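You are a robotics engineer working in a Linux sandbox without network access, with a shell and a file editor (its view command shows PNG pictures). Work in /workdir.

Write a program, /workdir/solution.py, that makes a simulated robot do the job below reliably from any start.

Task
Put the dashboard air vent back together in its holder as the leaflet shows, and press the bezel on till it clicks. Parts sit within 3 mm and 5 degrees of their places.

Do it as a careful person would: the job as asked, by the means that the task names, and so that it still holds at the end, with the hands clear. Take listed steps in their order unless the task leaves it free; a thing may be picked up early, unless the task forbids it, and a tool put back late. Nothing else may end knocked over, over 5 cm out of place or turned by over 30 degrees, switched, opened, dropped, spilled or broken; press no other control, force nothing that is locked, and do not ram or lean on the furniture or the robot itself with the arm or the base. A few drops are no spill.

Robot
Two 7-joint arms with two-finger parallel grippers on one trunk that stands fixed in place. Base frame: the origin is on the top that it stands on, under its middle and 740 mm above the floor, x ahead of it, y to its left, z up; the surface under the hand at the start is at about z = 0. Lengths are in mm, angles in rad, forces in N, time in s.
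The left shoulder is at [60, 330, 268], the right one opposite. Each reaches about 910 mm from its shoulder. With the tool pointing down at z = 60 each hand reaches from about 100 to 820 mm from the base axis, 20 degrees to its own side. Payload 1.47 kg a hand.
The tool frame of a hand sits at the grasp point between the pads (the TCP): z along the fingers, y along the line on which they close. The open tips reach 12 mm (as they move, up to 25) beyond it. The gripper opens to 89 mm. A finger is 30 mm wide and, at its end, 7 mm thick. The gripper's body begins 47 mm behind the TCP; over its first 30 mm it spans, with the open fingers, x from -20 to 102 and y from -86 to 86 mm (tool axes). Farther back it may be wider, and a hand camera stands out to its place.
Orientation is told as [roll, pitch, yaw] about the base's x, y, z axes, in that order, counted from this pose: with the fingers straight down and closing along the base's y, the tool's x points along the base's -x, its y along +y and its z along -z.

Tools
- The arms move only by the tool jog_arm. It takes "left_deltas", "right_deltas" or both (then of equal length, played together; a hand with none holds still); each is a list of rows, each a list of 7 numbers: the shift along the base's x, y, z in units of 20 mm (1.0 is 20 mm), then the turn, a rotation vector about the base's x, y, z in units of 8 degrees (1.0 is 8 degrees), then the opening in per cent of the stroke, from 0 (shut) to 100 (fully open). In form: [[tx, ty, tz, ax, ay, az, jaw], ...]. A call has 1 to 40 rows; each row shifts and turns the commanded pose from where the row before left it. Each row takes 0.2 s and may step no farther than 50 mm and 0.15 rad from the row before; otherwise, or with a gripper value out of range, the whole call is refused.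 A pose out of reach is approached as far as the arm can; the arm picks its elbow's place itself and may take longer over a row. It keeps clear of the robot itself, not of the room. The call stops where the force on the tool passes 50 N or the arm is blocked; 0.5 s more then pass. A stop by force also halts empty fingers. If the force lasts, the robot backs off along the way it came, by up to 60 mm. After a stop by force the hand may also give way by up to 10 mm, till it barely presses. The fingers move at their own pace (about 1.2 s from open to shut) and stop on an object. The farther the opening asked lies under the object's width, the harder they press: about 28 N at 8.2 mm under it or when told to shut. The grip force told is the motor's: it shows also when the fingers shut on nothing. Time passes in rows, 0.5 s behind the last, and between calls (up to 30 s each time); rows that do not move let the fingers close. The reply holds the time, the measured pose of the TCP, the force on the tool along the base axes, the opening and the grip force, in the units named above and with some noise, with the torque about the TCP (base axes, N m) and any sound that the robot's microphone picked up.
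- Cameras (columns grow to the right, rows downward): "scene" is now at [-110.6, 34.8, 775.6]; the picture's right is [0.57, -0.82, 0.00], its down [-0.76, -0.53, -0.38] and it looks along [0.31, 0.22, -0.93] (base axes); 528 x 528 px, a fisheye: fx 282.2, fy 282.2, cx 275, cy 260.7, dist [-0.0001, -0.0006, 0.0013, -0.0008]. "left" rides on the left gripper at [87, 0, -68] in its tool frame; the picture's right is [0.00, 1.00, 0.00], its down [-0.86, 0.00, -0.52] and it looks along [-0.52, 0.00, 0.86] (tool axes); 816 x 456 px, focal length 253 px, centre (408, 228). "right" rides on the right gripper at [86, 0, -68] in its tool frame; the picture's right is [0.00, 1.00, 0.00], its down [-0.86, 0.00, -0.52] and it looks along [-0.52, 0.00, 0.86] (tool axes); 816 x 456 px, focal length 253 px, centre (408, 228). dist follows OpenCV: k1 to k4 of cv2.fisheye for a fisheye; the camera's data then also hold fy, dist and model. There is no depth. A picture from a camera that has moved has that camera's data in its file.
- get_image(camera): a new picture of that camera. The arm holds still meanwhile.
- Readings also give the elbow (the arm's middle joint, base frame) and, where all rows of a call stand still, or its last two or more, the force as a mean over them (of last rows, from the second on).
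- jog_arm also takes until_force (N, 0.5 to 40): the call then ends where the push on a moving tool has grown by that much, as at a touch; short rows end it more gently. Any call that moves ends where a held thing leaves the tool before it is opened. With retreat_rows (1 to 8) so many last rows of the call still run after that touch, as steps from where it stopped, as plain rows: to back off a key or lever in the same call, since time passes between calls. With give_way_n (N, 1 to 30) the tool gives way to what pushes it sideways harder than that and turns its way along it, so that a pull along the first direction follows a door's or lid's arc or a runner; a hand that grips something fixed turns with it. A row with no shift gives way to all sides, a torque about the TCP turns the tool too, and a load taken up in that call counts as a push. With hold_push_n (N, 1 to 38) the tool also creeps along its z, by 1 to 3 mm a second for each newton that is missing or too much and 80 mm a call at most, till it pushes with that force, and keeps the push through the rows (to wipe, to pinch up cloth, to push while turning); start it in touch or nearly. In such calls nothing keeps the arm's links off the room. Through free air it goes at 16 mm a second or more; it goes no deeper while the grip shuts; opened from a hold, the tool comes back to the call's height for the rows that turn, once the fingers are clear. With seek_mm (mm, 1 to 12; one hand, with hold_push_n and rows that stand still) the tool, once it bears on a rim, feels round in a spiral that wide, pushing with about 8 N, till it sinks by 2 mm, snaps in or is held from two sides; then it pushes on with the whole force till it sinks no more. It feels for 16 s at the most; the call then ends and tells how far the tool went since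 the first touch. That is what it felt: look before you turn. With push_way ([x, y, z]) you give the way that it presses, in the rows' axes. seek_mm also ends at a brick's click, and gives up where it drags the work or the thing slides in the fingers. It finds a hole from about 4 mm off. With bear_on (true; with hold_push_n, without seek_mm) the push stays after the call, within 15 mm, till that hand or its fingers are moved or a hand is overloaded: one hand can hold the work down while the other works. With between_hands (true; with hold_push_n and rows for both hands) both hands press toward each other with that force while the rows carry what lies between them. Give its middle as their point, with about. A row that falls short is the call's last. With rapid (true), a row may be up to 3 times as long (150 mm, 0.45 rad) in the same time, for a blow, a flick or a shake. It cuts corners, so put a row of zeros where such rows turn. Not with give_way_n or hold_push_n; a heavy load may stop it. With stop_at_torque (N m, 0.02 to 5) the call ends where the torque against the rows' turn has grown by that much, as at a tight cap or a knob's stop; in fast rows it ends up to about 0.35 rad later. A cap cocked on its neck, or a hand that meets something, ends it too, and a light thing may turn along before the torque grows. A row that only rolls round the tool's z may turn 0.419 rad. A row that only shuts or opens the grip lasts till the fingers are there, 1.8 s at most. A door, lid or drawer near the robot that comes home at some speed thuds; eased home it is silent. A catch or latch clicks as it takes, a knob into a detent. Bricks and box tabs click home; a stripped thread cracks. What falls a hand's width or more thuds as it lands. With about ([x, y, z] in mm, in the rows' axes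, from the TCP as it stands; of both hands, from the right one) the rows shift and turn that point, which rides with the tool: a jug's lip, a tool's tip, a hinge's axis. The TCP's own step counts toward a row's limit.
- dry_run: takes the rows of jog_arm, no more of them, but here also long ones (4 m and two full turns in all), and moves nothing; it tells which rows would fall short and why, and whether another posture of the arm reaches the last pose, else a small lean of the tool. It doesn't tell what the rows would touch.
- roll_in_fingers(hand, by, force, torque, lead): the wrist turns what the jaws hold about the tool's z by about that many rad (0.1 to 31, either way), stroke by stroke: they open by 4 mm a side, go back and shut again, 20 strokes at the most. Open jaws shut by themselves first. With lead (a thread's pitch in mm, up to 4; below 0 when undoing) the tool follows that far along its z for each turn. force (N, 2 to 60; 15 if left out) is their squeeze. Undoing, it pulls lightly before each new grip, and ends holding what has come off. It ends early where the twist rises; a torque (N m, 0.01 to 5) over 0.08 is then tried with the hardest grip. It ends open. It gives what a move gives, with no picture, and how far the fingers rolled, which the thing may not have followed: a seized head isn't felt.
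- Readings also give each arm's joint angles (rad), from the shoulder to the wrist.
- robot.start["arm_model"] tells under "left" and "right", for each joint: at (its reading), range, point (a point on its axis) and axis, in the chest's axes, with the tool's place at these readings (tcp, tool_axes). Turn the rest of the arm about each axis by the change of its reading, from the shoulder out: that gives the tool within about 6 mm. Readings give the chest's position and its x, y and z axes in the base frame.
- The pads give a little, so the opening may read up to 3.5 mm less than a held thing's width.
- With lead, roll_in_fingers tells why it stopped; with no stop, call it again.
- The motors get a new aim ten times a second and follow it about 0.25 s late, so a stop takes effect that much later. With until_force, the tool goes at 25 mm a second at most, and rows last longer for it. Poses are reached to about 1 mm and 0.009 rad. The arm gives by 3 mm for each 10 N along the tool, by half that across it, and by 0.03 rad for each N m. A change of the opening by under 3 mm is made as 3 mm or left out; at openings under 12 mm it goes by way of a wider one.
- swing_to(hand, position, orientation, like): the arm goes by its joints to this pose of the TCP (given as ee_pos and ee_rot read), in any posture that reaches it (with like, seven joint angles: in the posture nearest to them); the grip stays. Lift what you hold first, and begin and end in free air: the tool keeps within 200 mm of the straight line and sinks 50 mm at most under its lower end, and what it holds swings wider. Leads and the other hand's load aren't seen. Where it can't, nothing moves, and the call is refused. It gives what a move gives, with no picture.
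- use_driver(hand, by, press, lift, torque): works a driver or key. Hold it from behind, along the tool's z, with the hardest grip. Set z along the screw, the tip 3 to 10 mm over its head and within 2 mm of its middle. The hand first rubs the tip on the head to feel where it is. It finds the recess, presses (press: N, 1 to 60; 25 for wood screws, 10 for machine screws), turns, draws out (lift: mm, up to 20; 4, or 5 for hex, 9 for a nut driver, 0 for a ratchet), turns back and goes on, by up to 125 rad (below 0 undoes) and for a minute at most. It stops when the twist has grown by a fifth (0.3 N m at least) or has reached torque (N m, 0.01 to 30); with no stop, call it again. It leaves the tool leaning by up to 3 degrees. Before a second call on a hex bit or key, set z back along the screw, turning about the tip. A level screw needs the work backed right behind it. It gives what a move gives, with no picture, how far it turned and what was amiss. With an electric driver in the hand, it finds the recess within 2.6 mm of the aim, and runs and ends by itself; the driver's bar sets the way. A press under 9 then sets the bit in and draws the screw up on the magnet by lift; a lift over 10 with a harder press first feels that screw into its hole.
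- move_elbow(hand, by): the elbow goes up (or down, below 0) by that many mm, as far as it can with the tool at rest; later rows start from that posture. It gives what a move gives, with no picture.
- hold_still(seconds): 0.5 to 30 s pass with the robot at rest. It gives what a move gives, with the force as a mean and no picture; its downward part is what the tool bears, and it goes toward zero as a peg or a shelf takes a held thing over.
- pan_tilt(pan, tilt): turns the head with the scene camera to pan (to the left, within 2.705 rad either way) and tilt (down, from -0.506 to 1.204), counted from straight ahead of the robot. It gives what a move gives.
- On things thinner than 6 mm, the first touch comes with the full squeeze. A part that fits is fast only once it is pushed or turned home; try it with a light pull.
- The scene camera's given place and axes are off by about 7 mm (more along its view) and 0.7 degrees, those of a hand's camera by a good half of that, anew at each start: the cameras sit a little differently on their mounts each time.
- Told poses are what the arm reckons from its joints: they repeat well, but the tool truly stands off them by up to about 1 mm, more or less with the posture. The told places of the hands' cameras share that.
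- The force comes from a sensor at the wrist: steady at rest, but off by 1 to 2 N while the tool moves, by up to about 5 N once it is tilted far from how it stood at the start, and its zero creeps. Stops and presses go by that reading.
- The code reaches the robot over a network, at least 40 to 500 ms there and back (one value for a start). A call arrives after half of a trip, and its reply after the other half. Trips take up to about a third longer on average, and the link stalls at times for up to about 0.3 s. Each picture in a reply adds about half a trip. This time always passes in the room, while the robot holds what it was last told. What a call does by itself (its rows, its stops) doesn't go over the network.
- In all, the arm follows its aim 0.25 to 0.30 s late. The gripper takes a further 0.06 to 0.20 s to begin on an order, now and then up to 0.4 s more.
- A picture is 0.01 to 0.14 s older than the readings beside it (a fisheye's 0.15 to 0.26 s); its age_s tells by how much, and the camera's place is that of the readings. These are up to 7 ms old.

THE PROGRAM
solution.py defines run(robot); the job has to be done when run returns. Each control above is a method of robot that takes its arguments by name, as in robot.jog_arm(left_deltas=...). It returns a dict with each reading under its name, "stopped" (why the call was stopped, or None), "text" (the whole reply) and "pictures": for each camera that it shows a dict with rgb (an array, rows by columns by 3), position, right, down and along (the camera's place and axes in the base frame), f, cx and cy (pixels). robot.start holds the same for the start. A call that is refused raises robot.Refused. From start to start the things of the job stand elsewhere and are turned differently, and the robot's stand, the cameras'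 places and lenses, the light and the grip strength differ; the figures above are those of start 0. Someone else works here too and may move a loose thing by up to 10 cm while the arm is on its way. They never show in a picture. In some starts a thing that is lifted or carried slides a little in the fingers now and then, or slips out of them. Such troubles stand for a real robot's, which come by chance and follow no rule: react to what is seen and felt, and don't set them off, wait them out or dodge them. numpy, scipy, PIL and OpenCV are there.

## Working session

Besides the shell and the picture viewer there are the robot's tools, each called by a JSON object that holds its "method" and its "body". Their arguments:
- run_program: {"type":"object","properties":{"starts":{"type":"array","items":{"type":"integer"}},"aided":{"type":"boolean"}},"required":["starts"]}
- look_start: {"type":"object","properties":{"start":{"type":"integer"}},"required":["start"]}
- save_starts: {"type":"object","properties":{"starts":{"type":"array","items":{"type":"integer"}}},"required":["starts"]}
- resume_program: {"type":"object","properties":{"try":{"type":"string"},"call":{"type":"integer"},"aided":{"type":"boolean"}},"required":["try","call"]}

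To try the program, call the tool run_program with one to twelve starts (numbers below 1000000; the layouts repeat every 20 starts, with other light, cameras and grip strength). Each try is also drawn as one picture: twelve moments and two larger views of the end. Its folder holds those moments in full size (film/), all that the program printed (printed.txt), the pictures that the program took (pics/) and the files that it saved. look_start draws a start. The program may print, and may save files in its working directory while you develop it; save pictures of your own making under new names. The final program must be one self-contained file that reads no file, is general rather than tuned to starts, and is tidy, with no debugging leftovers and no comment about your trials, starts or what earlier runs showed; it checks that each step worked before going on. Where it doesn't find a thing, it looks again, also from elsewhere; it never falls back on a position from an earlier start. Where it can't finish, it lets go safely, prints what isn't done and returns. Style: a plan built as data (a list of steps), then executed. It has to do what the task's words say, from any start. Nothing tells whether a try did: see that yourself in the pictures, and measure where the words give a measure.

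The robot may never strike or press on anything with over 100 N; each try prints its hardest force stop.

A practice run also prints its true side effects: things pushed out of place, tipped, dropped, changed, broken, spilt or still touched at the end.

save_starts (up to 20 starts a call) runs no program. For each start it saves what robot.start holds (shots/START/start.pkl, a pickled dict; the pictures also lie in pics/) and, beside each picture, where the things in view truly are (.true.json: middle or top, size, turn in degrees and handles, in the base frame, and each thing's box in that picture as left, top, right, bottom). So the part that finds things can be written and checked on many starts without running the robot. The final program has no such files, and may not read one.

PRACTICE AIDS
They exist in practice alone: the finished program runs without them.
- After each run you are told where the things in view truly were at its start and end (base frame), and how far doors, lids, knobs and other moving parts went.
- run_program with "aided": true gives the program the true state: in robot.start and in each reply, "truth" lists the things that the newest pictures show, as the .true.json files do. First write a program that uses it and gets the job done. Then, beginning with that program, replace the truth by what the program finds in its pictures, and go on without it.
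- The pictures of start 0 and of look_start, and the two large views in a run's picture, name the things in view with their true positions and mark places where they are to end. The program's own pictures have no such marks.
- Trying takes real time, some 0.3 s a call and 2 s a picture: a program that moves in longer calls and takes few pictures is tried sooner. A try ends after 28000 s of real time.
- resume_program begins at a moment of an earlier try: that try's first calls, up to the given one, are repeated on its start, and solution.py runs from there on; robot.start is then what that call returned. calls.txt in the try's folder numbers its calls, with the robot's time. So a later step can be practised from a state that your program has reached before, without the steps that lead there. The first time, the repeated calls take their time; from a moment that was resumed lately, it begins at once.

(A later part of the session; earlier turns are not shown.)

View /workdir/pics/m.png

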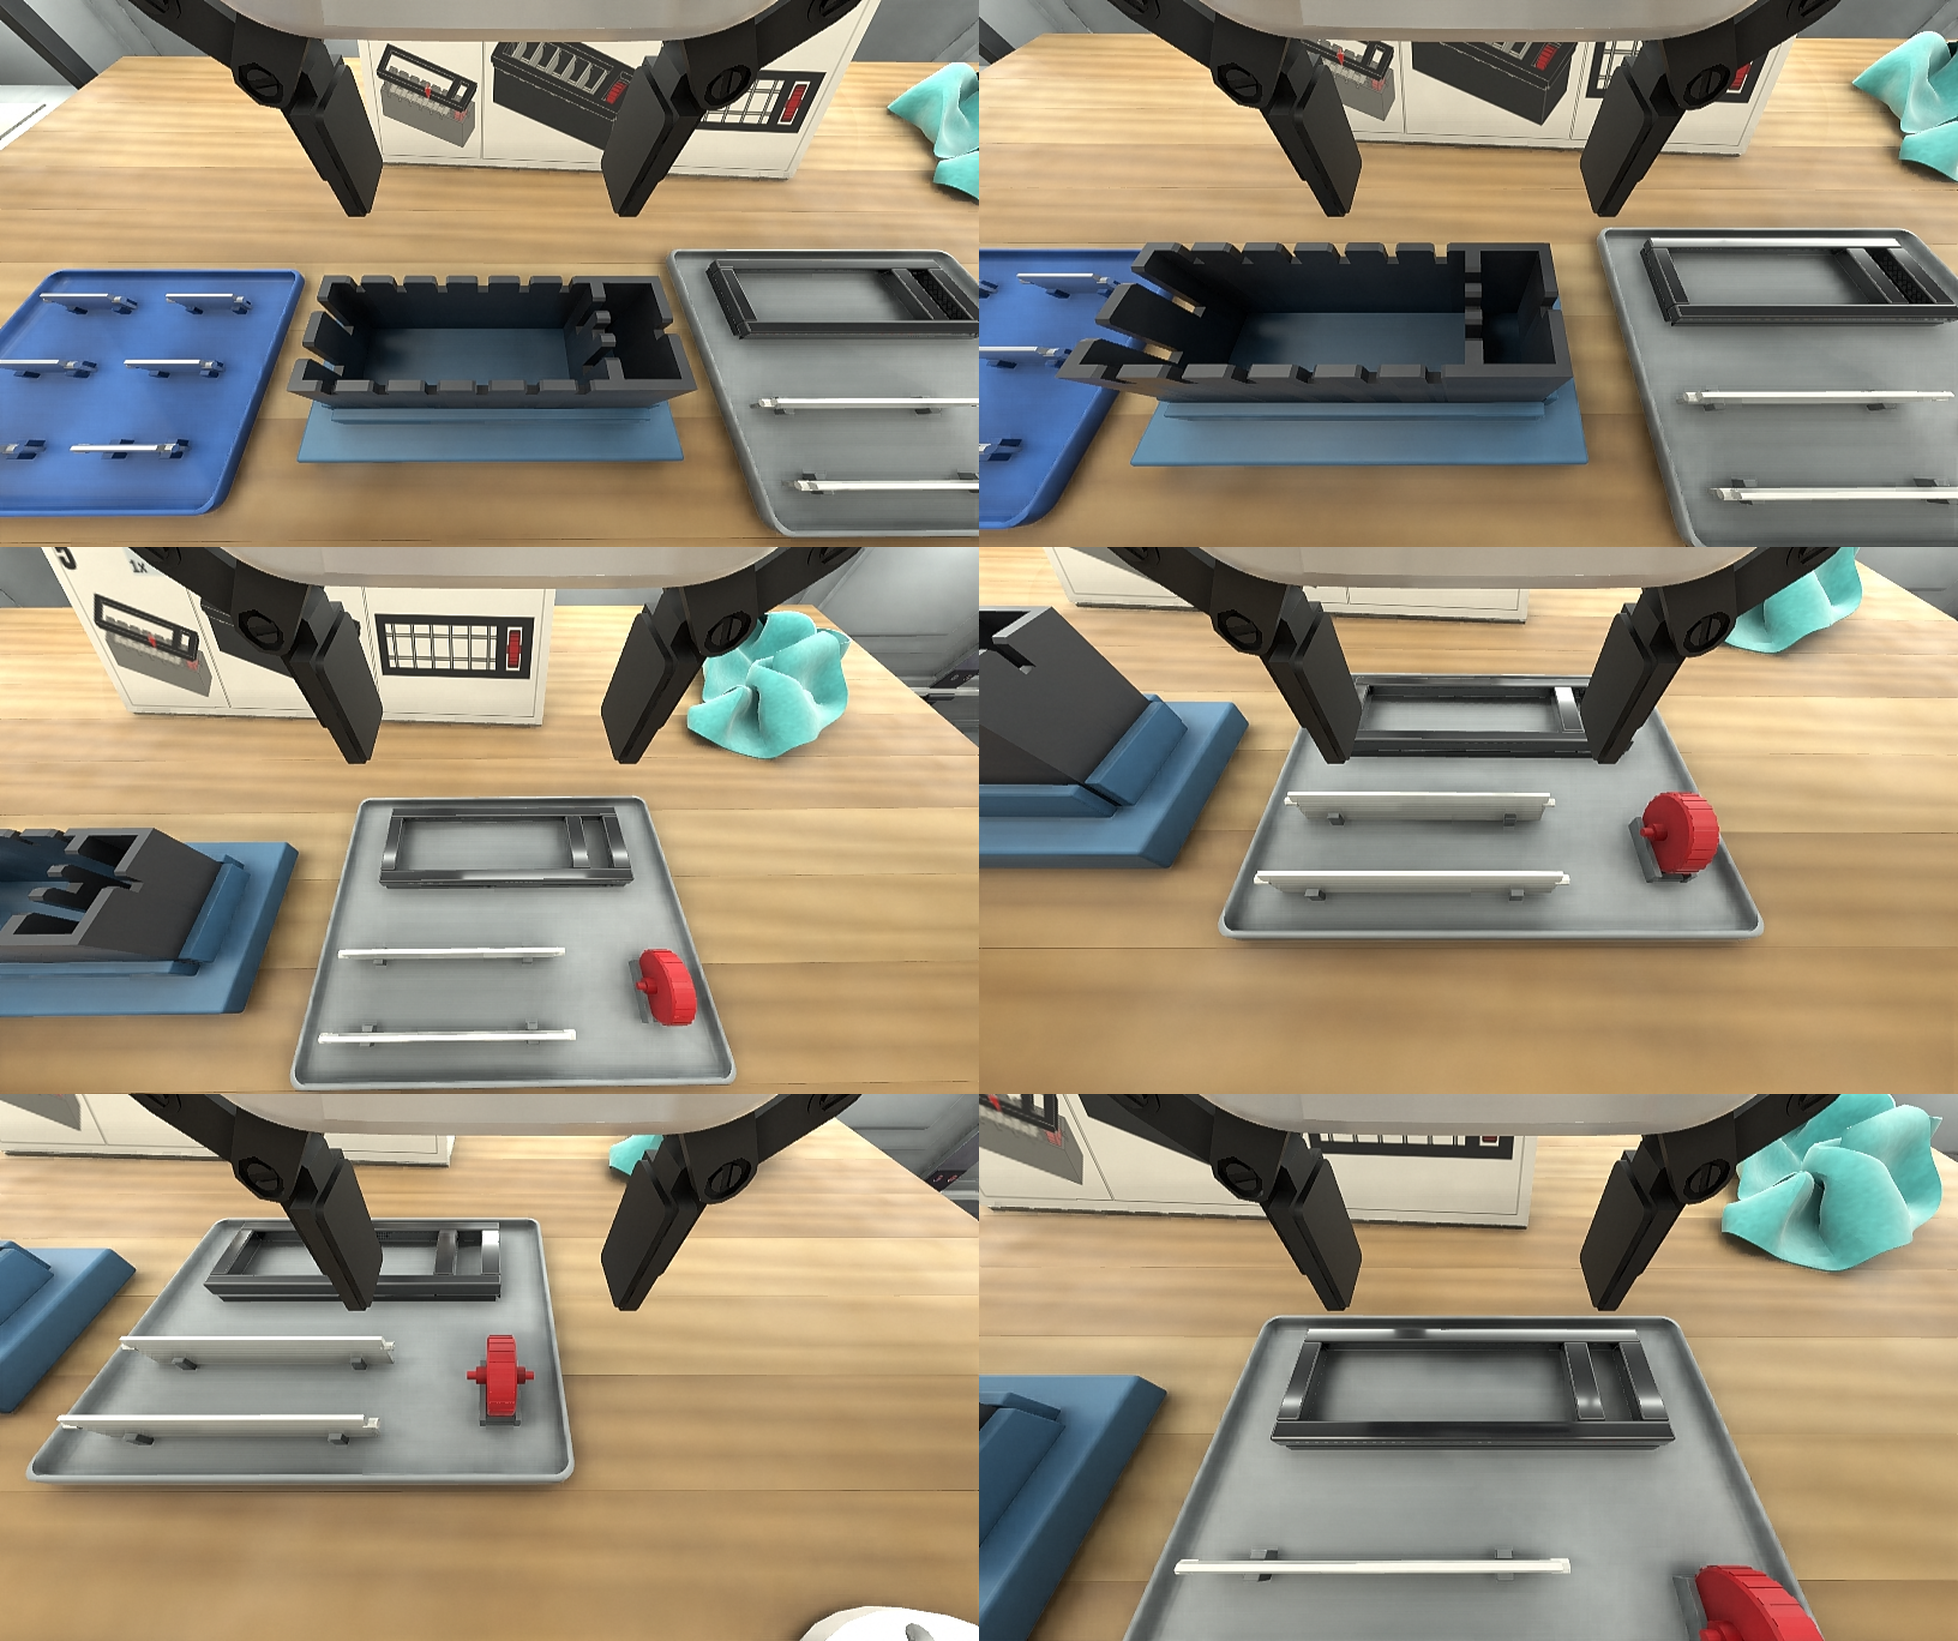

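View /workdir/pics/leaf.png

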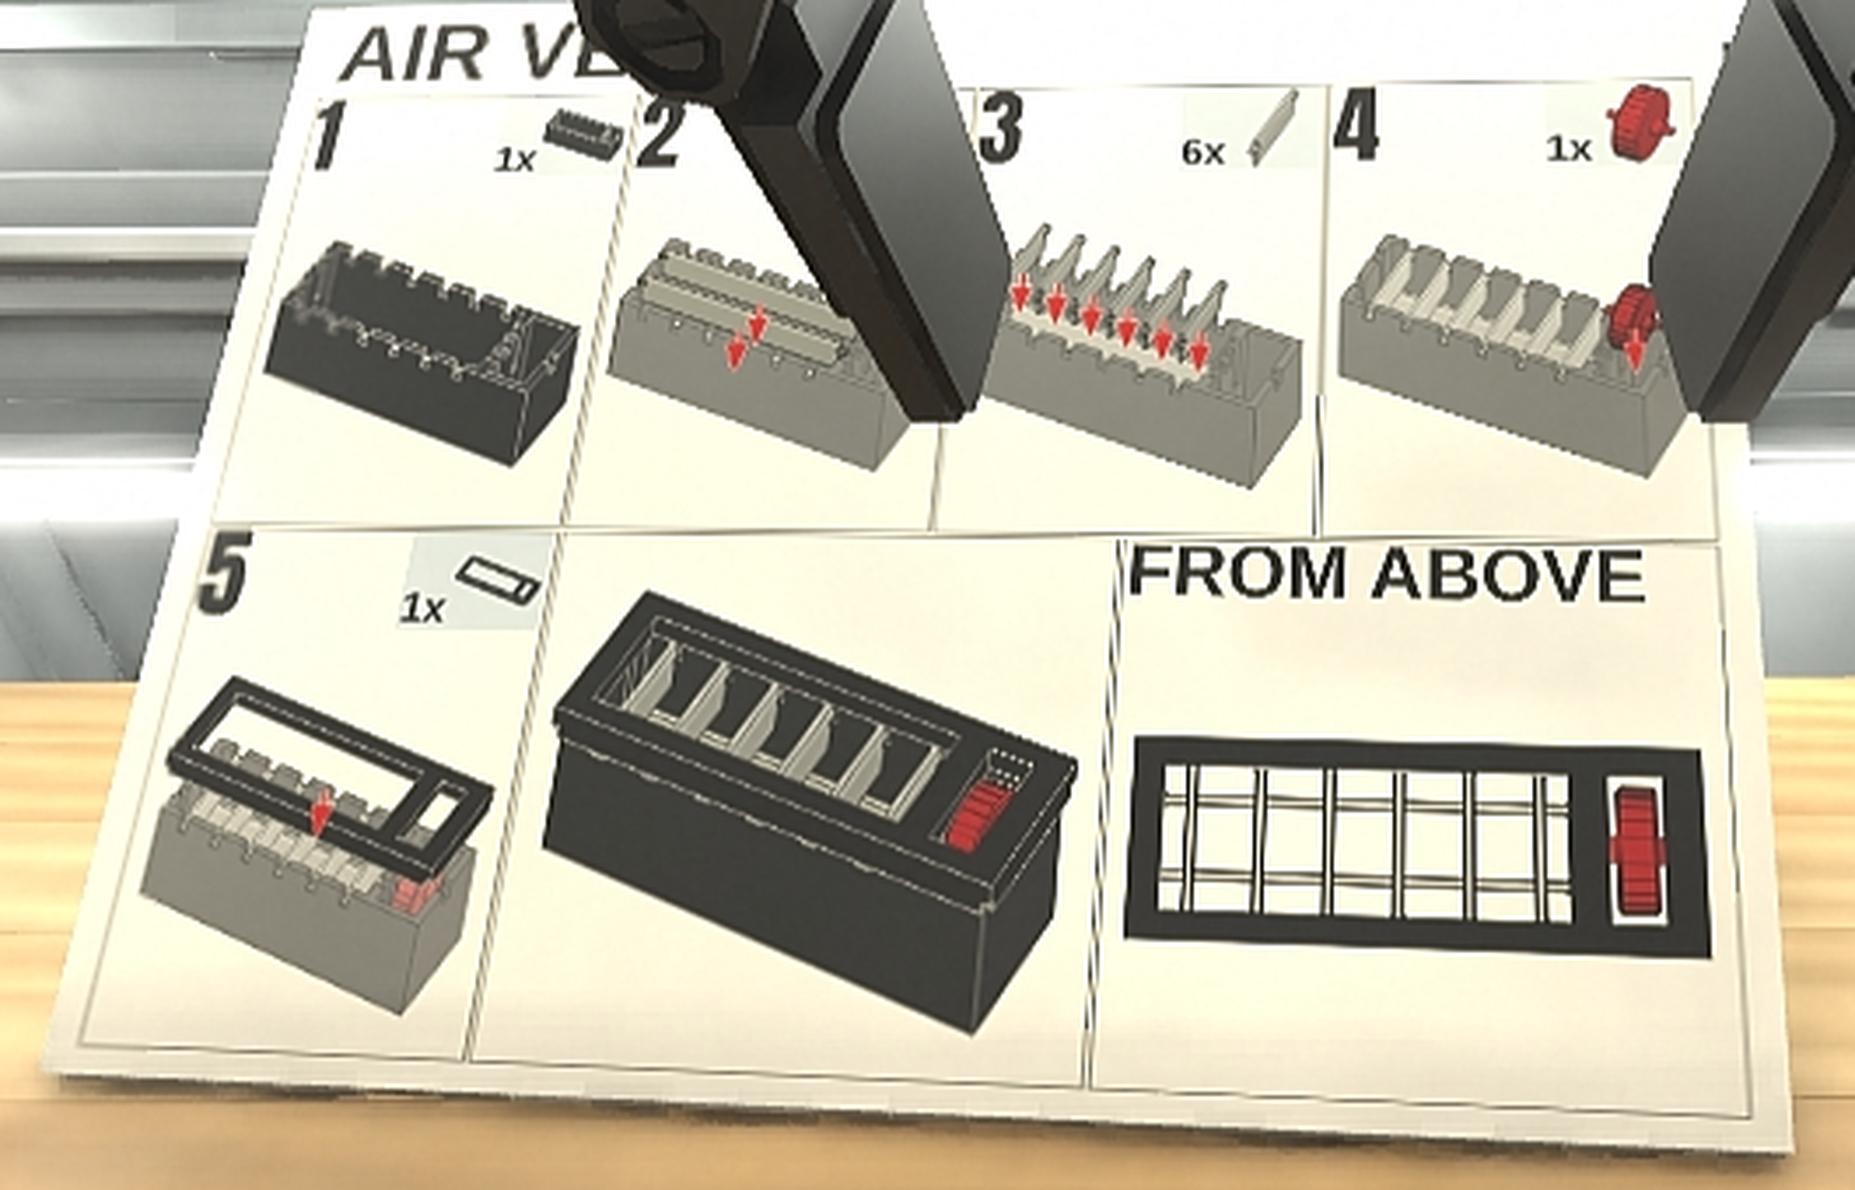

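View /workdir/runs/004_start0/film.png

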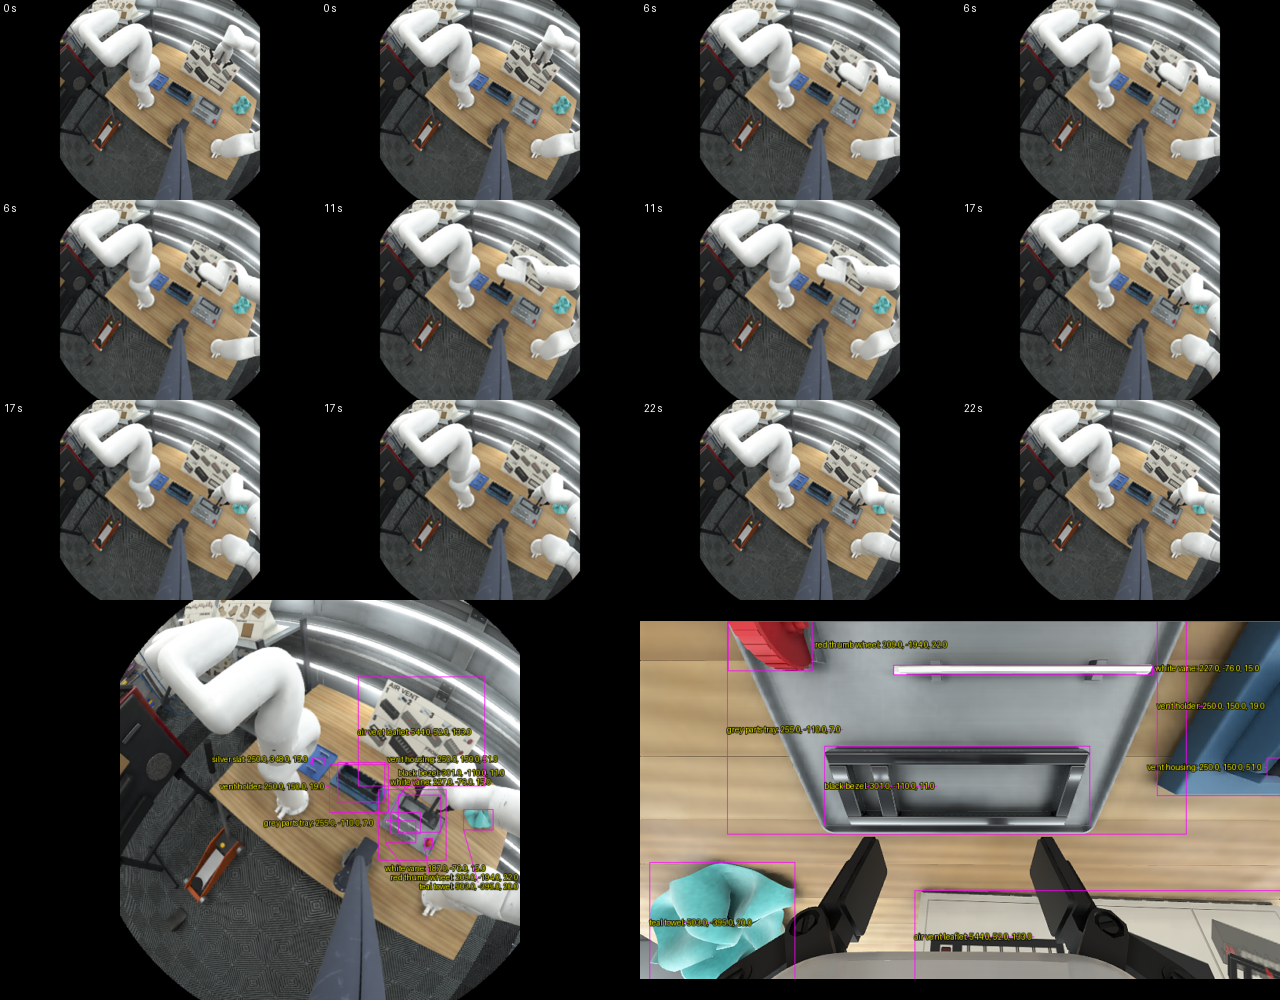

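```bash
cd /workdir; cat > lib0.py <<'E'
import numpy as np, math, pickle
from scipy.spatial.transform import Rotation as Rot
R0=np.diag([-1.,1.,-1.])
PI=math.pi
def rmat(rpy): return Rot.from_euler('xyz',rpy).as_matrix()
LOG=[]
class Arm:
    def __init__(s,robot,hand):
        s.r=robot; s.h=hand; s.last=robot.start; s.jaw=100; s.yaw=s.rot()[2]
    def pos(s): return np.array(s.last[s.h+'_ee_pos'],float)
    def rot(s): return np.array(s.last[s.h+'_ee_rot'],float)
    def rows(s,p,rpy,step=40,jaw=None):
        if jaw is not None: s.jaw=jaw
        d=np.array(p,float)-s.pos()
        a=s.rot(); a[2]+=2*PI*round((s.yaw-a[2])/(2*PI)); b=np.array(rpy,float)
        n=max(1,math.ceil(np.linalg.norm(d)/step),math.ceil(np.linalg.norm(b-a)/0.135))
        out=[]
        for i in range(n):
            rv=Rot.from_matrix(rmat(a+(b-a)*(i+1)/n)@rmat(a+(b-a)*i/n).T).as_rotvec()
            out.append(list(map(float,[*(d/n/20),*(np.degrees(rv)/8),s.jaw])))
        return out
    def move(s,p,rpy,step=40,jaw=None,extra=0,**k):
        rows=s.rows(p,rpy,step,jaw); s.yaw=rpy[2]
        rows+=[[0,0,0,0,0,0,s.jaw]]*extra
        for i in range(0,len(rows),40):
            s.last=s.r.jog_arm(**{s.h+'_deltas':rows[i:i+40]},**k)
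        L=s.last
        print(s.h,'to',np.round(p,1),np.round(rpy,3),'->',L[s.h+'_ee_pos'],L[s.h+'_ee_rot'],'F',L[s.h+'_wrist_force'],'w',L[s.h+'_width'],L['stopped'],'t',L['time_s'],'q',L[s.h+'_joint angles'])
        return L
    def shot(s,tag='',cam=None):
        r=s.r.get_image(camera=cam or s.h); p=dict(r['pictures'][cam or s.h]); p['tag']=tag; p['hand']=s.h
        p['ee_pos']=s.pos(); p['ee_rot']=s.rot(); p['width']=s.last[s.h+'_width']; p['truth']=r.get('truth'); p['q']=s.last[s.h+'_joint angles']
        LOG.append(p); return p
def dump(name='log.pkl'): pickle.dump(LOG,open(name,'wb'))
E
cat lib0.py > solution.py; cat >> solution.py <<'E'
def run(robot):
    A=Arm(robot,'right'); B=Arm(robot,'left')
    A.move([337,150,250],[0,0,0])
    for p,r in [([337,150,110],[0,0,0]),([337,150,70],[0,0,0]),([337,205,70],[0,0,0]),([337,95,70],[0,0,0]),([337,95,110],[0,0,0]),([290,150,110],[0,0,0]),([265,190,105],[0,0,0]),([265,100,105],[0,0,0]),
                ([250,150,130],[0,0,-PI/2]),([250,150,105],[0,0,-PI/2]),([250,100,105],[0,0,-PI/2]),([250,30,105],[0,0,-PI/2]),
                ([230,150,120],[0,0,-PI]),([230,150,120],[0,0,-1.5*PI]),([250,120,105],[0,0,-1.5*PI]),([250,200,105],[0,0,-1.5*PI]),([250,260,105],[0,0,-1.5*PI]),
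                ([250,-110,130],[0,0,-1.5*PI]),([300,-110,50],[0,0,-1.5*PI]),([210,-110,55],[0,0,-1.5*PI]),([210,-150,65],[0,0,-PI/2]),([209,-230,65],[0,0,-PI/2]),([300,-110,50],[0,0,-PI/2]),
                ([388,-110,60],[0,0,0]),([388,-110,30],[0,0,0]),([388,-170,30],[0,0,0]),([330,-170,45],[0,0,0]),([296,-194,45],[0,0,0]),([250,-150,45],[0,0,0]),([250,-20,45],[0,0,0]),([300,-200,250],[0,0,0])]:
        A.move(p,r); A.shot('h')
    B.move([300,500,250],[0,0,-PI/2],jaw=30); B.shot()
    for p,r in [([250,350,150],[0,0,-PI/2]),([250,350,55],[0,0,-PI/2]),([250,348,55],[0,0,-PI]),([230,390,50],[0,0,-PI]),([230,348,50],[0,0,-PI]),([250,430,55],[0,0,-1.5*PI]),([250,350,150],[0,0,-1.5*PI])]:
        B.move(p,r); B.shot('s')
    dump()
    for tgt in ([205,348,28],[155,448,28],[149,445,28],[200,300,90],[200,210,90],[250,200,90]):
        for yaw in (-PI/2,-PI,-1.5*PI,-2*PI):
            rows=B.rows(tgt,[0,0,yaw],step=1000)
            r=robot.dry_run(left_deltas=rows); print(tgt,round(yaw,2),r['text'])
E
```

```text
(no output)
```

{"method": "run_program", "body": {"starts": [0], "aided": true}}

```text
start 0: the program ran to its end; ended at 79 s after 103 calls; force stops 0; side effects: none; picture: runs/005_start0/film.png
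truly, at the start (base frame, mm): silver slat middle [205.0, 432.0, 15.0], turned -90.0 degrees; silver slat middle [250.0, 432.0, 15.0], turned -90.0 degrees; silver slat middle [295.0, 432.0, 15.0], turned -90.0 degrees; silver slat middle [205.0, 348.0, 15.0], turned -90.0 degrees; silver slat middle [250.0, 348.0, 15.0], turned -90.0 degrees; silver slat middle [295.0, 348.0, 15.0], turned -90.0 degrees; white vane middle [187.0, -76.0, 15.0], turned -90.0 degrees; white vane middle [227.0, -76.0, 15.0], turned -90.0 degrees; red thumb wheel middle [209.0, -194.0, 22.0], turned -90.0 degrees; black bezel middle [301.0, -110.0, 11.0], turned -90.0 degrees; air vent leaflet middle [544.0, 52.0, 133.0], turned -93.0 degrees; vent housing middle [250.0, 150.0, 51.0], turned -90.0 degrees; vent holder middle [250.0, 150.0, 19.0], turned -90.0 degrees; grey parts tray middle [255.0, -110.0, 7.0], turned -90.0 degrees; garage door section middle [826.0, 39.0, 427.0], turned to -0.0 degrees (shut 0.0, open 95.0)
truly, at the end (base frame, mm): silver slat middle [205.0, 432.0, 15.0], turned -90.0 degrees; silver slat middle [250.0, 432.0, 15.0], turned -90.0 degrees; silver slat middle [295.0, 432.0, 15.0], turned -90.0 degrees; silver slat middle [205.0, 348.0, 15.0], turned -90.0 degrees; silver slat middle [250.0, 348.0, 15.0], turned -90.0 degrees; silver slat middle [295.0, 348.0, 15.0], turned -90.0 degrees; white vane middle [187.0, -76.0, 15.0], turned -90.0 degrees; white vane middle [227.0, -76.0, 15.0], turned -90.0 degrees; red thumb wheel middle [209.0, -194.0, 22.0], turned -90.0 degrees; black bezel middle [301.0, -110.0, 11.0], turned -90.0 degrees; blue parts tray middle [250.0, 390.0, 6.0], turned -90.0 degrees; vent housing middle [250.0, 150.0, 51.0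], turned -90.0 degrees; vent holder middle [250.0, 150.0, 19.0], turned -90.0 degrees; grey parts tray middle [255.0, -110.0, 7.0], turned -90.0 degrees; teal towel middle [503.0, -395.0, 20.0], its own corners [[523.0, -391.0, 1.0], [573.0, -454.0, 1.0], [517.0, -434.0, 51.0], [436.0, -300.0, 1.0]], 29% lying open; air vent leaflet middle [544.0, 52.0, 133.0], turned -93.0 degrees
truly, parts that move: garage door section turns from 0 (shut) to 95 (open) degrees: -0 at the start, -0 to -0 on the way, -0 at the end
, 4 at its end (1 is at the shoulder); short by 13.0 mm and 0.105 rad; another posture of the arm reaches the last pose)
[155, 448, 28] -4.71 left hand would fall short: row 1 (row 1: joint 2, 4 at its end (1 is at the shoulder); short by 75.0 mm and 0.0 rad; another posture of the arm reaches the last pose)
[155, 448, 28] -6.28 left hand would fall short: row 6, 7, 8, 9, 10, 11, 12 (row 6: the arm would meet the robot's body; short by 11.0 mm and 0.087 rad; another posture of the arm reaches the last pose)
[149, 445, 28] -1.57 left hand would fall short: row 15, 17, 19, 21, 23 (row 15: joint 2, 4 at its end (1 is at the shoulder); short by 9.0 mm and 0.14 rad; another posture of the arm reaches the last pose)
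[149, 445, 28] -3.14 left hand would fall short: row 8, 9, 10, 11, 12 (row 8: joint 2, 4 at its end (1 is at the shoulder); short by 17.0 mm and 0.14 rad; another posture of the arm reaches the last pose)
[149, 445, 28] -4.71 left hand would fall short: row 1 (row 1: joint 2, 4 at its end (1 is at the shoulder); short by 82.0 mm and 0.0 rad; another posture of the arm reaches the last pose)
[149, 445, 28] -6.28 left hand would fall short: row 6, 7, 8, 9, 10, 11, 12 (row 6: the arm would meet the robot's body; short by 13.0 mm and 0.105 rad; another posture of the arm reaches the last pose)
[200, 300, 90] -1.57 left hand would fall short: row 24 (row 24: joint 2, 4 at its end (1 is at the shoulder); short by 4.0 mm and 0.07 rad; another posture of the arm reaches the last pose)
[200, 300, 90] -3.14 left hand would fall short: row 12 (row 12: joint 2, 4 at its end (1 is at the shoulder); short by 5.0 mm and 0.07 rad; another posture of the arm reaches the last pose)
[200, 300, 90] -4.71 left hand would fall short: row 1 (row 1: joint 2, 4 at its end (1 is at the shoulder); short by 5.0 mm and 0.0 rad; another posture of the arm reaches the last pose)
[200, 300, 90] -6.28 left hand would fall short: row 10, 11, 12 (row 10: the arm would meet the robot's body; short by 8.0 mm and 0.122 rad; no clear posture reaches the last pose from here; it does with the tool turned by [-0.367, 0.367, 0.0] rad about the base axes)
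[200, 210, 90] -1.57 every row is in reach
[200, 210, 90] -3.14 every row is in reach
[200, 210, 90] -4.71 every row is in reach
[200, 210, 90] -6.28 every row is in reach
[250, 200, 90] -1.57 every row is in reach
[250, 200, 90] -3.14 every row is in reach
[250, 200, 90] -4.71 every row is in reach
[250, 200, 90] -6.28 every row is in reach
```

```bash
cd /workdir; cut -c1-260 runs/005_start0/printed.txt | head -56; ls runs/005_start0
```

```text
right to [337 150 250] [0 0 0] -> [337.0, 150.1, 250.7] [-0.002, -0.002, -0.002] F [-0.2, 0.3, 0.1] w 88.7 None t 1.6 q [0.738, 0.29, 0.361, 1.628, -0.108, 1.244, -2.019]
right to [337 150 110] [0 0 0] -> [336.8, 150.6, 109.6] [0.0, 0.0, 0.0] F [-0.3, 0.1, 0.2] w 88.7 None t 3.0 q [0.738, 0.435, 0.347, 1.848, -0.187, 0.89, -1.969]
right to [337 150  70] [0 0 0] -> [338.1, 148.6, 69.2] [0.0, 0.0, -0.002] F [-0.1, -0.1, -0.1] w 88.7 None t 4.7 q [0.744, 0.503, 0.333, 1.878, -0.222, 0.798, -1.948]
right to [337 205  70] [0 0 0] -> [335.7, 205.5, 71.4] [0.003, 0.002, 0.0] F [-0.2, 0.1, 0.3] w 88.7 None t 6.6 q [0.85, 0.641, 0.298, 1.639, -0.222, 0.895, -1.911]
right to [337  95  70] [0 0 0] -> [337.3, 96.2, 68.8] [0.002, 0.002, 0.0] F [-0.1, 0.0, 0.0] w 88.7 None t 8.7 q [0.674, 0.372, 0.332, 2.077, -0.175, 0.719, -2.026]
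right to [337  95 110] [0 0 0] -> [335.5, 94.6, 109.7] [-0.003, -0.005, 0.002] F [0.0, 0.1, -0.1] w 88.7 None t 9.8 q [0.658, 0.286, 0.356, 2.059, -0.143, 0.817, -2.044]
right to [290 150 110] [0 0 0] -> [291.6, 148.6, 110.7] [0.005, 0.0, 0.0] F [-0.1, 0.3, 0.3] w 88.7 None t 11.7 q [0.757, 0.367, 0.391, 1.953, -0.178, 0.852, -1.899]
right to [265 190 105] [0 0 0] -> [264.3, 190.8, 104.0] [-0.005, -0.002, -0.002] F [0.1, 0.4, -0.1] w 88.7 None t 13.0 q [0.85, 0.469, 0.394, 1.824, -0.23, 0.897, -1.789]
right to [265 100 105] [0 0 0] -> [265.1, 100.6, 105.6] [0.002, 0.002, 0.0] F [-0.2, 0.1, 0.0] w 88.7 None t 15.1 q [0.738, 0.209, 0.396, 2.182, -0.112, 0.77, -1.936]
right to [250 150 130] [ 0.     0.    -1.571] -> [249.4, 149.7, 129.4] [0.0, 0.003, -1.567] F [-0.1, -0.1, 0.2] w 88.7 None t 18.2 q [0.953, 0.272, 0.257, 2.005, -0.087, 0.873, -0.319]
right to [250 150 105] [ 0.     0.    -1.571] -> [249.7, 150.0, 105.2] [-0.002, 0.002, -1.567] F [-0.1, 0.2, 0.4] w 88.7 None t 19.3 q [0.955, 0.314, 0.253, 2.025, -0.105, 0.813, -0.307]
right to [250 100 105] [ 0.     0.    -1.571] -> [250.2, 99.7, 105.5] [0.0, 0.005, -1.576] F [-0.1, 0.2, 0.2] w 88.7 None t 20.4 q [0.901, 0.176, 0.257, 2.215, -0.063, 0.752, -0.367]
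right to [250  30 105] [ 0.     0.    -1.571] -> [250.5, 30.4, 104.7] [0.0, -0.004, -1.565] F [-0.1, 0.6, 0.6] w 88.7 None t 21.6 q [0.846, -0.007, 0.239, 2.438, 0.0, 0.712, -0.49]
right to [230 150 120] [ 0.     0.    -3.142] -> [230.0, 149.4, 119.9] [0.002, -0.007, 3.138] F [0.1, 0.1, 0.2] w 88.7 None t 25.5 q [1.086, 0.265, 0.15, 2.039, -0.045, 0.846, 1.265]
right to [230 150 120] [ 0.     0.    -4.712] -> [229.8, 149.4, 119.9] [-0.003, 0.003, 1.567] F [0.0, 0.0, 0.3] w 88.7 None t 28.6 q [1.251, 0.26, -0.019, 2.04, 0.002, 0.843, 2.805]
right to [250 120 105] [ 0.     0.    -4.712] -> [249.7, 120.5, 105.1] [0.002, -0.002, 1.573] F [0.2, -0.4, 0.2] w 88.7 None t 29.5 q [1.206, 0.227, -0.035, 2.138, 0.014, 0.775, 2.731]
right to [250 200 105] [ 0.     0.    -4.712] -> [249.6, 200.1, 105.3] [0.002, 0.004, 1.571] F [0.0, 0.2, 0.3] w 88.7 None t 30.6 q [1.239, 0.447, -0.014, 1.812, 0.007, 0.887, 2.793]
right to [250 260 105] [ 0.     0.    -4.712] -> [250.8, 260.5, 105.0] [0.0, 0.002, 1.571] F [-0.1, 0.5, 0.3] w 88.7 None t 31.9 q [1.264, 0.632, -0.007, 1.515, 0.005, 0.997, 2.826]
right to [ 250 -110  130] [ 0.     0.    -4.712] -> [249.2, -110.8, 130.1] [0.0, -0.001, 1.571] F [0.2, 0.0, 0.0] w 88.7 None t 34.7 q [1.037, -0.497, -0.19, 2.801, -0.119, 0.833, 2.522]
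right to [ 300 -110   50] [ 0.     0.    -4.712] -> [300.5, -109.6, 49.7] [0.002, 0.002, 1.573] F [-0.1, 0.1, 0.5] w 88.7 None t 36.0 q [1.011, -0.101, -0.281, 2.759, -0.059, 0.482, 2.354]
right to [ 210 -110   55] [ 0.     0.    -4.712] -> [209.6, -110.3, 55.3] [-0.005, 0.0, 1.572] F [0.2, -0.1, 0.2] w 88.7 None t 37.4 q [1.107, -0.339, -0.161, 2.964, -0.117, 0.513, 2.625]
right to [ 210 -150   65] [ 0.     0.    -1.571] -> [209.6, -150.1, 65.0] [0.0, 0.002, -1.569] F [-0.1, 0.1, 0.2] w 88.7 None t 42.9 q [1.487, -0.667, -0.812, 3.018, -0.71, 0.754, -0.216]
right to [ 209 -230   65] [ 0.     0.    -1.571] -> [209.2, -230.2, 64.4] [-0.002, 0.002, -1.571] F [0.2, 0.3, 0.2] w 88.7 None t 44.1 q [1.189, -1.19, -0.993, 3.163, -0.997, 1.178, -0.365]
right to [ 300 -110   50] [ 0.     0.    -1.571] -> [300.2, -109.8, 50.4] [0.002, -0.009, -1.573] F [0.1, 0.1, -0.4] w 88.7 None t 45.8 q [2.105, -0.578, -1.478, 2.688, -0.925, 0.761, -0.157]
right to [ 388 -110   60] [0 0 0] -> [387.8, -110.1, 60.2] [0.005, 0.002, -0.002] F [-0.2, -0.1, -0.1] w 88.7 None t 48.9 q [2.234, -0.913, -1.625, 2.423, -1.127, 1.058, -1.763]
right to [ 388 -110   30] [0 0 0] -> [387.9, -110.0, 30.3] [-0.004, -0.002, -0.002] F [-0.3, 0.1, 0.1] w 88.7 None t 49.8 q [2.302, -0.92, -1.733, 2.421, -1.204, 1.004, -1.721]
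right to [ 388 -170   30] [0 0 0] -> [387.5, -170.3, 29.9] [-0.002, -0.003, -0.002] F [-0.1, -0.1, 0.3] w 88.7 None t 51.1 q [2.056, -0.927, -1.676, 2.525, -1.237, 1.004, -1.833]
right to [ 330 -170   45] [0 0 0] -> [330.4, -170.0, 44.7] [0.003, 0.0, 0.005] F [0.3, 0.2, 0.2] w 88.7 None t 52.2 q [1.902, -0.906, -1.51, 2.7, -1.197, 0.998, -1.777]
right to [ 296 -194   45] [0 0 0] -> [296.0, -194.0, 44.7] [0.0, 0.002, 0.0] F [-0.8, 0.0, -0.2] w 88.7 None t 53.4 q [1.71, -0.93, -1.408, 2.836, -1.203, 1.011, -1.791]
right to [ 250 -150   45] [0 0 0] -> [249.2, -149.9, 45.1] [-0.002, 0.002, 0.002] F [-0.7, -0.1, 0.2] w 88.7 None t 54.5 q [1.883, -0.895, -1.363, 2.876, -1.173, 0.977, -1.576]
right to [250 -20  45] [0 0 0] -> [251.0, -19.5, 44.7] [-0.003, 0.003, 0.0] F [-0.3, 0.6, 0.3] w 88.7 None t 56.0 q [2.601, -0.759, -1.648, 2.536, -1.073, 0.897, -1.361]
right to [ 300 -200  250] [0 0 0] -> [299.2, -200.1, 250.7] [0.005, -0.004, 0.0] F [-0.2, -0.1, 0.2] w 88.7 None t 58.1 q [1.726, -1.213, -0.789, 2.519, -0.733, 1.667, -1.847]
left to [300 500 250] [ 0.     0.    -1.571] -> [300.1, 499.7, 249.7] [0.002, 0.0, -1.573] F [0.0, 0.3, 0.2] w 26.7 None t 61.5 q [-0.897, -0.651, 0.23, 2.534, 0.147, 1.248, 0.81]
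left to [250 350 150] [ 0.     0.    -1.571] -> [249.5, 350.4, 149.6] [0.002, 0.005, -1.571] F [-0.2, -0.1, 0.2] w 26.7 None t 63.2 q [-0.555, -1.164, 0.469, 3.011, 0.443, 1.279, 1.077]
left to [250 350  55] [ 0.     0.    -1.571] -> [250.2, 350.1, 55.9] [-0.003, -0.003, -1.569] F [0.1, 0.0, 0.1] w 26.7 None t 65.9 q [0.663, -1.227, -1.183, 3.107, -1.168, 1.243, 2.199]
left to [250 348  55] [ 0.     0.    -3.142] -> [250.8, 348.1, 54.3] [0.002, -0.004, -3.138] F [0.0, 0.2, -0.2] w 26.7 None t 69.0 q [0.749, -1.403, -1.285, 3.093, -1.274, 1.419, 0.705]
left to [230 390  50] [ 0.     0.    -3.142] -> [229.2, 389.9, 50.4] [-0.004, 0.004, 3.14] F [-0.1, 0.2, -0.2] w 26.7 None t 70.3 q [0.431, -1.489, -1.309, 3.145, -1.314, 1.485, 0.433]
left to [230 348  50] [ 0.     0.    -3.142] -> [230.6, 347.9, 49.9] [0.002, -0.004, 3.136] F [-0.3, 0.1, -0.2] w 26.7 None t 71.5 q [0.672, -1.735, -1.403, 3.159, -1.396, 1.733, 0.686]
left to [250 430  55] [ 0.     0.    -4.712] -> [250.0, 429.4, 54.5] [-0.002, 0.005, 1.578] F [-0.2, -0.2, -0.2] w 26.7 None t 74.6 q [0.562, -1.682, -1.405, 2.998, -1.419, 1.7, -1.145]
left to [250 350 150] [ 0.     0.    -4.712] -> [249.9, 350.4, 150.3] [0.0, -0.002, 1.571] F [0.2, 0.0, -0.2] w 26.7 None t 76.4 q [0.941, -1.611, -0.873, 2.932, -0.892, 1.745, -0.792]
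[205, 348, 28] -1.57 left hand would fall short: row 17, 19, 21, 23 (row 17: joint 2, 4 at its end (1 is at the shoulder); short by 4.0 mm and 0.07 rad; no clear posture reaches the last pose from here; it does with the tool turned by [0.0, 0.262, 0.0] rad abo
[205, 348, 28] -3.14 left hand would fall short: row 9, 10, 11, 12 (row 9: joint 2, 4 at its end (1 is at the shoulder); short by 7.0 mm and 0.07 rad; another posture of the arm reaches the last pose)
[205, 348, 28] -4.71 left hand would fall short: row 1 (row 1: joint 2, 4 at its end (1 is at the shoulder); short by 43.0 mm and 0.0 rad; no clear posture reaches the last pose from here; it does with the tool turned by [-0.262, 0.0, 0.0] rad about the base a
[205, 348, 28] -6.28 left hand would fall short: row 8, 9, 10, 11, 12 (row 8: the arm would meet the robot's body; short by 4.0 mm and 0.052 rad; no clear posture reaches the last pose from here; it does with the tool turned by [-0.367, 0.367, 0.0] rad about t
[155, 448, 28] -1.57 left hand would fall short: row 16, 18, 20, 22, 24 (row 16: joint 2, 4 at its end (1 is at the shoulder); short by 9.0 mm and 0.14 rad; another posture of the arm reaches the last pose)
[155, 448, 28] -3.14 left hand would fall short: row 8, 9, 10, 11, 12 (row 8: joint 2, 4 at its end (1 is at the shoulder); short by 13.0 mm and 0.105 rad; another posture of the arm reaches the last pose)
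[155, 448, 28] -4.71 left hand would fall short: row 1 (row 1: joint 2, 4 at its end (1 is at the shoulder); short by 75.0 mm and 0.0 rad; another posture of the arm reaches the last pose)
[155, 448, 28] -6.28 left hand would fall short: row 6, 7, 8, 9, 10, 11, 12 (row 6: the arm would meet the robot's body; short by 11.0 mm and 0.087 rad; another posture of the arm reaches the last pose)
[149, 445, 28] -1.57 left hand would fall short: row 15, 17, 19, 21, 23 (row 15: joint 2, 4 at its end (1 is at the shoulder); short by 9.0 mm and 0.14 rad; another posture of the arm reaches the last pose)
[149, 445, 28] -3.14 left hand would fall short: row 8, 9, 10, 11, 12 (row 8: joint 2, 4 at its end (1 is at the shoulder); short by 17.0 mm and 0.14 rad; another posture of the arm reaches the last pose)
[149, 445, 28] -4.71 left hand would fall short: row 1 (row 1: joint 2, 4 at its end (1 is at the shoulder); short by 82.0 mm and 0.0 rad; another posture of the arm reaches the last pose)
[149, 445, 28] -6.28 left hand would fall short: row 6, 7, 8, 9, 10, 11, 12 (row 6: the arm would meet the robot's body; short by 13.0 mm and 0.105 rad; another posture of the arm reaches the last pose)
[200, 300, 90] -1.57 left hand would fall short: row 24 (row 24: joint 2, 4 at its end (1 is at the shoulder); short by 4.0 mm and 0.07 rad; another posture of the arm reaches the last pose)
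[200, 300, 90] -3.14 left hand would fall short: row 12 (row 12: joint 2, 4 at its end (1 is at the shoulder); short by 5.0 mm and 0.07 rad; another posture of the arm reaches the last pose)
[200, 300, 90] -4.71 left hand would fall short: row 1 (row 1: joint 2, 4 at its end (1 is at the shoulder); short by 5.0 mm and 0.0 rad; another posture of the arm reaches the last pose)
[200, 300, 90] -6.28 left hand would fall short: row 10, 11, 12 (row 10: the arm would meet the robot's body; short by 8.0 mm and 0.122 rad; no clear posture reaches the last pose from here; it does with the tool turned by [-0.367, 0.367, 0.0] rad about the ba
calls.txt
film
film.png
log.pkl
pics
printed.txt
solution.py
```

```bash
cd /workdir; cat > vw.py <<'E'
import sys,pickle,numpy as np
from PIL import Image, ImageDraw
# vw.py log cols scale idx...
L=pickle.load(open(sys.argv[1],'rb')); cols=int(sys.argv[2]); sc=float(sys.argv[3]); idx=[int(a) for a in sys.argv[4:]]
ims=[]
for i in idx:
    a=(np.asarray(L[i]['rgb'])/255.)**0.75*255
    im=Image.fromarray(a.astype(np.uint8)).rotate(180); im=im.resize((int(im.width*sc),int(im.height*sc)),Image.LANCZOS)
    ImageDraw.Draw(im).text((5,5),f"{i} {L[i].get('tag','')} {np.round(L[i].get('ee_pos',0))}",fill=(255,0,0)); ims.append(im)
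w=max(i.width for i in ims);h=max(i.height for i in ims)
W=Image.new('RGB',(w*cols,h*((len(ims)+cols-1)//cols)))
for k,i in enumerate(ims): W.paste(i,((k%cols)*w,(k//cols)*h))
W.save('/workdir/pics/m.png')
E
python3 vw.py runs/005_start0/log.pkl 2 1.1 0 1 2 3 6 7
```

```text
(no output)
```

View /workdir/pics/m.png

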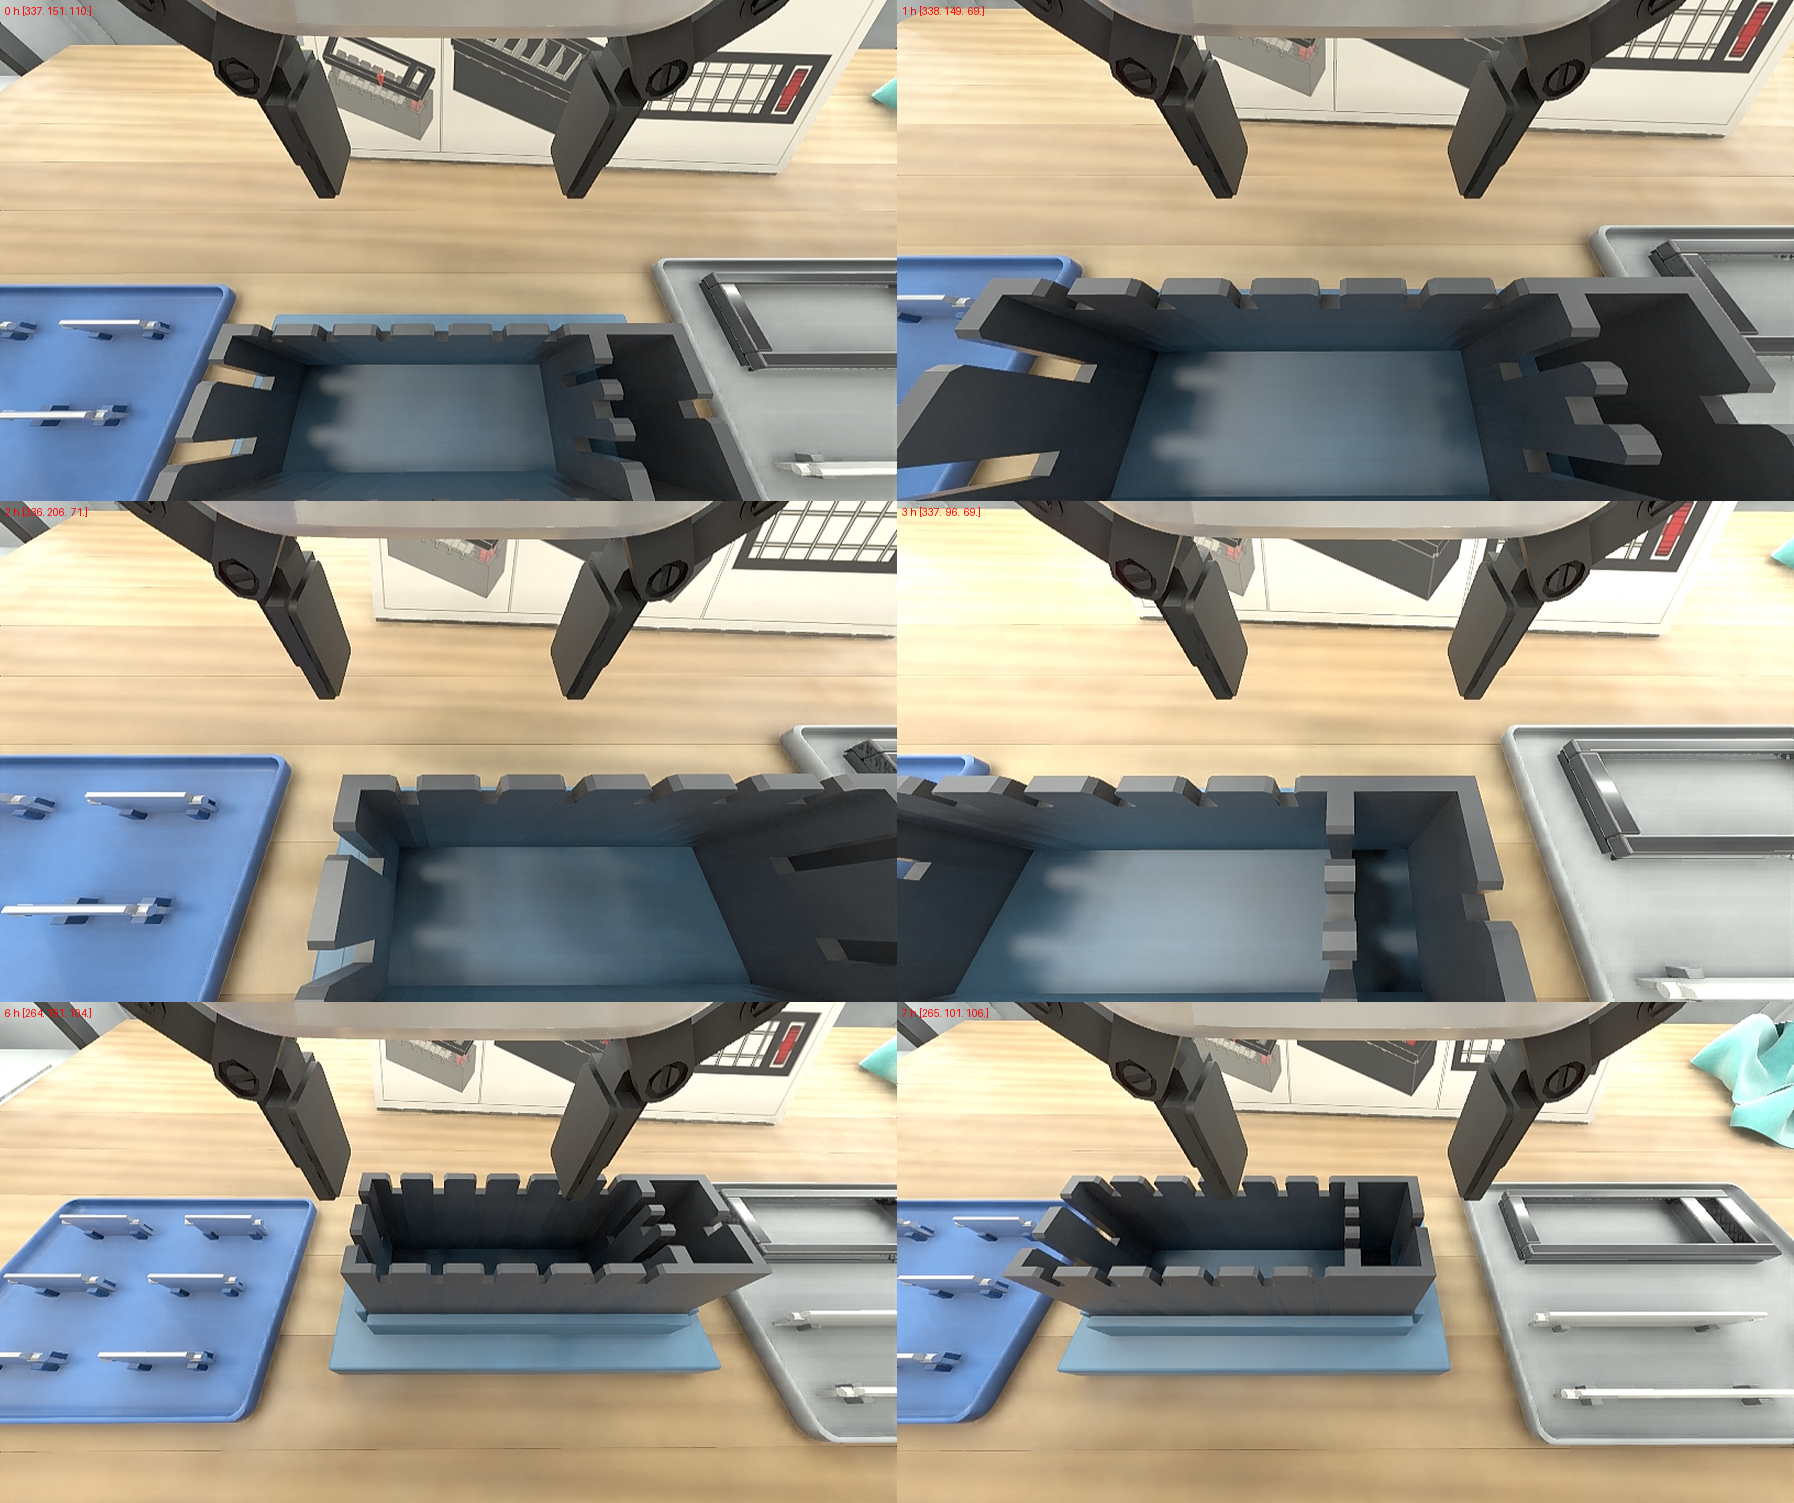

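```bash
cd /workdir; python3 vw.py runs/005_start0/log.pkl 2 1.1 9 11 14 16 18 19 20 21; cp pics/m.png pics/m2.png; python3 vw.py runs/005_start0/log.pkl 2 1.1 24 26 27 28 33 34 35 36
```

```text
(no output)
```

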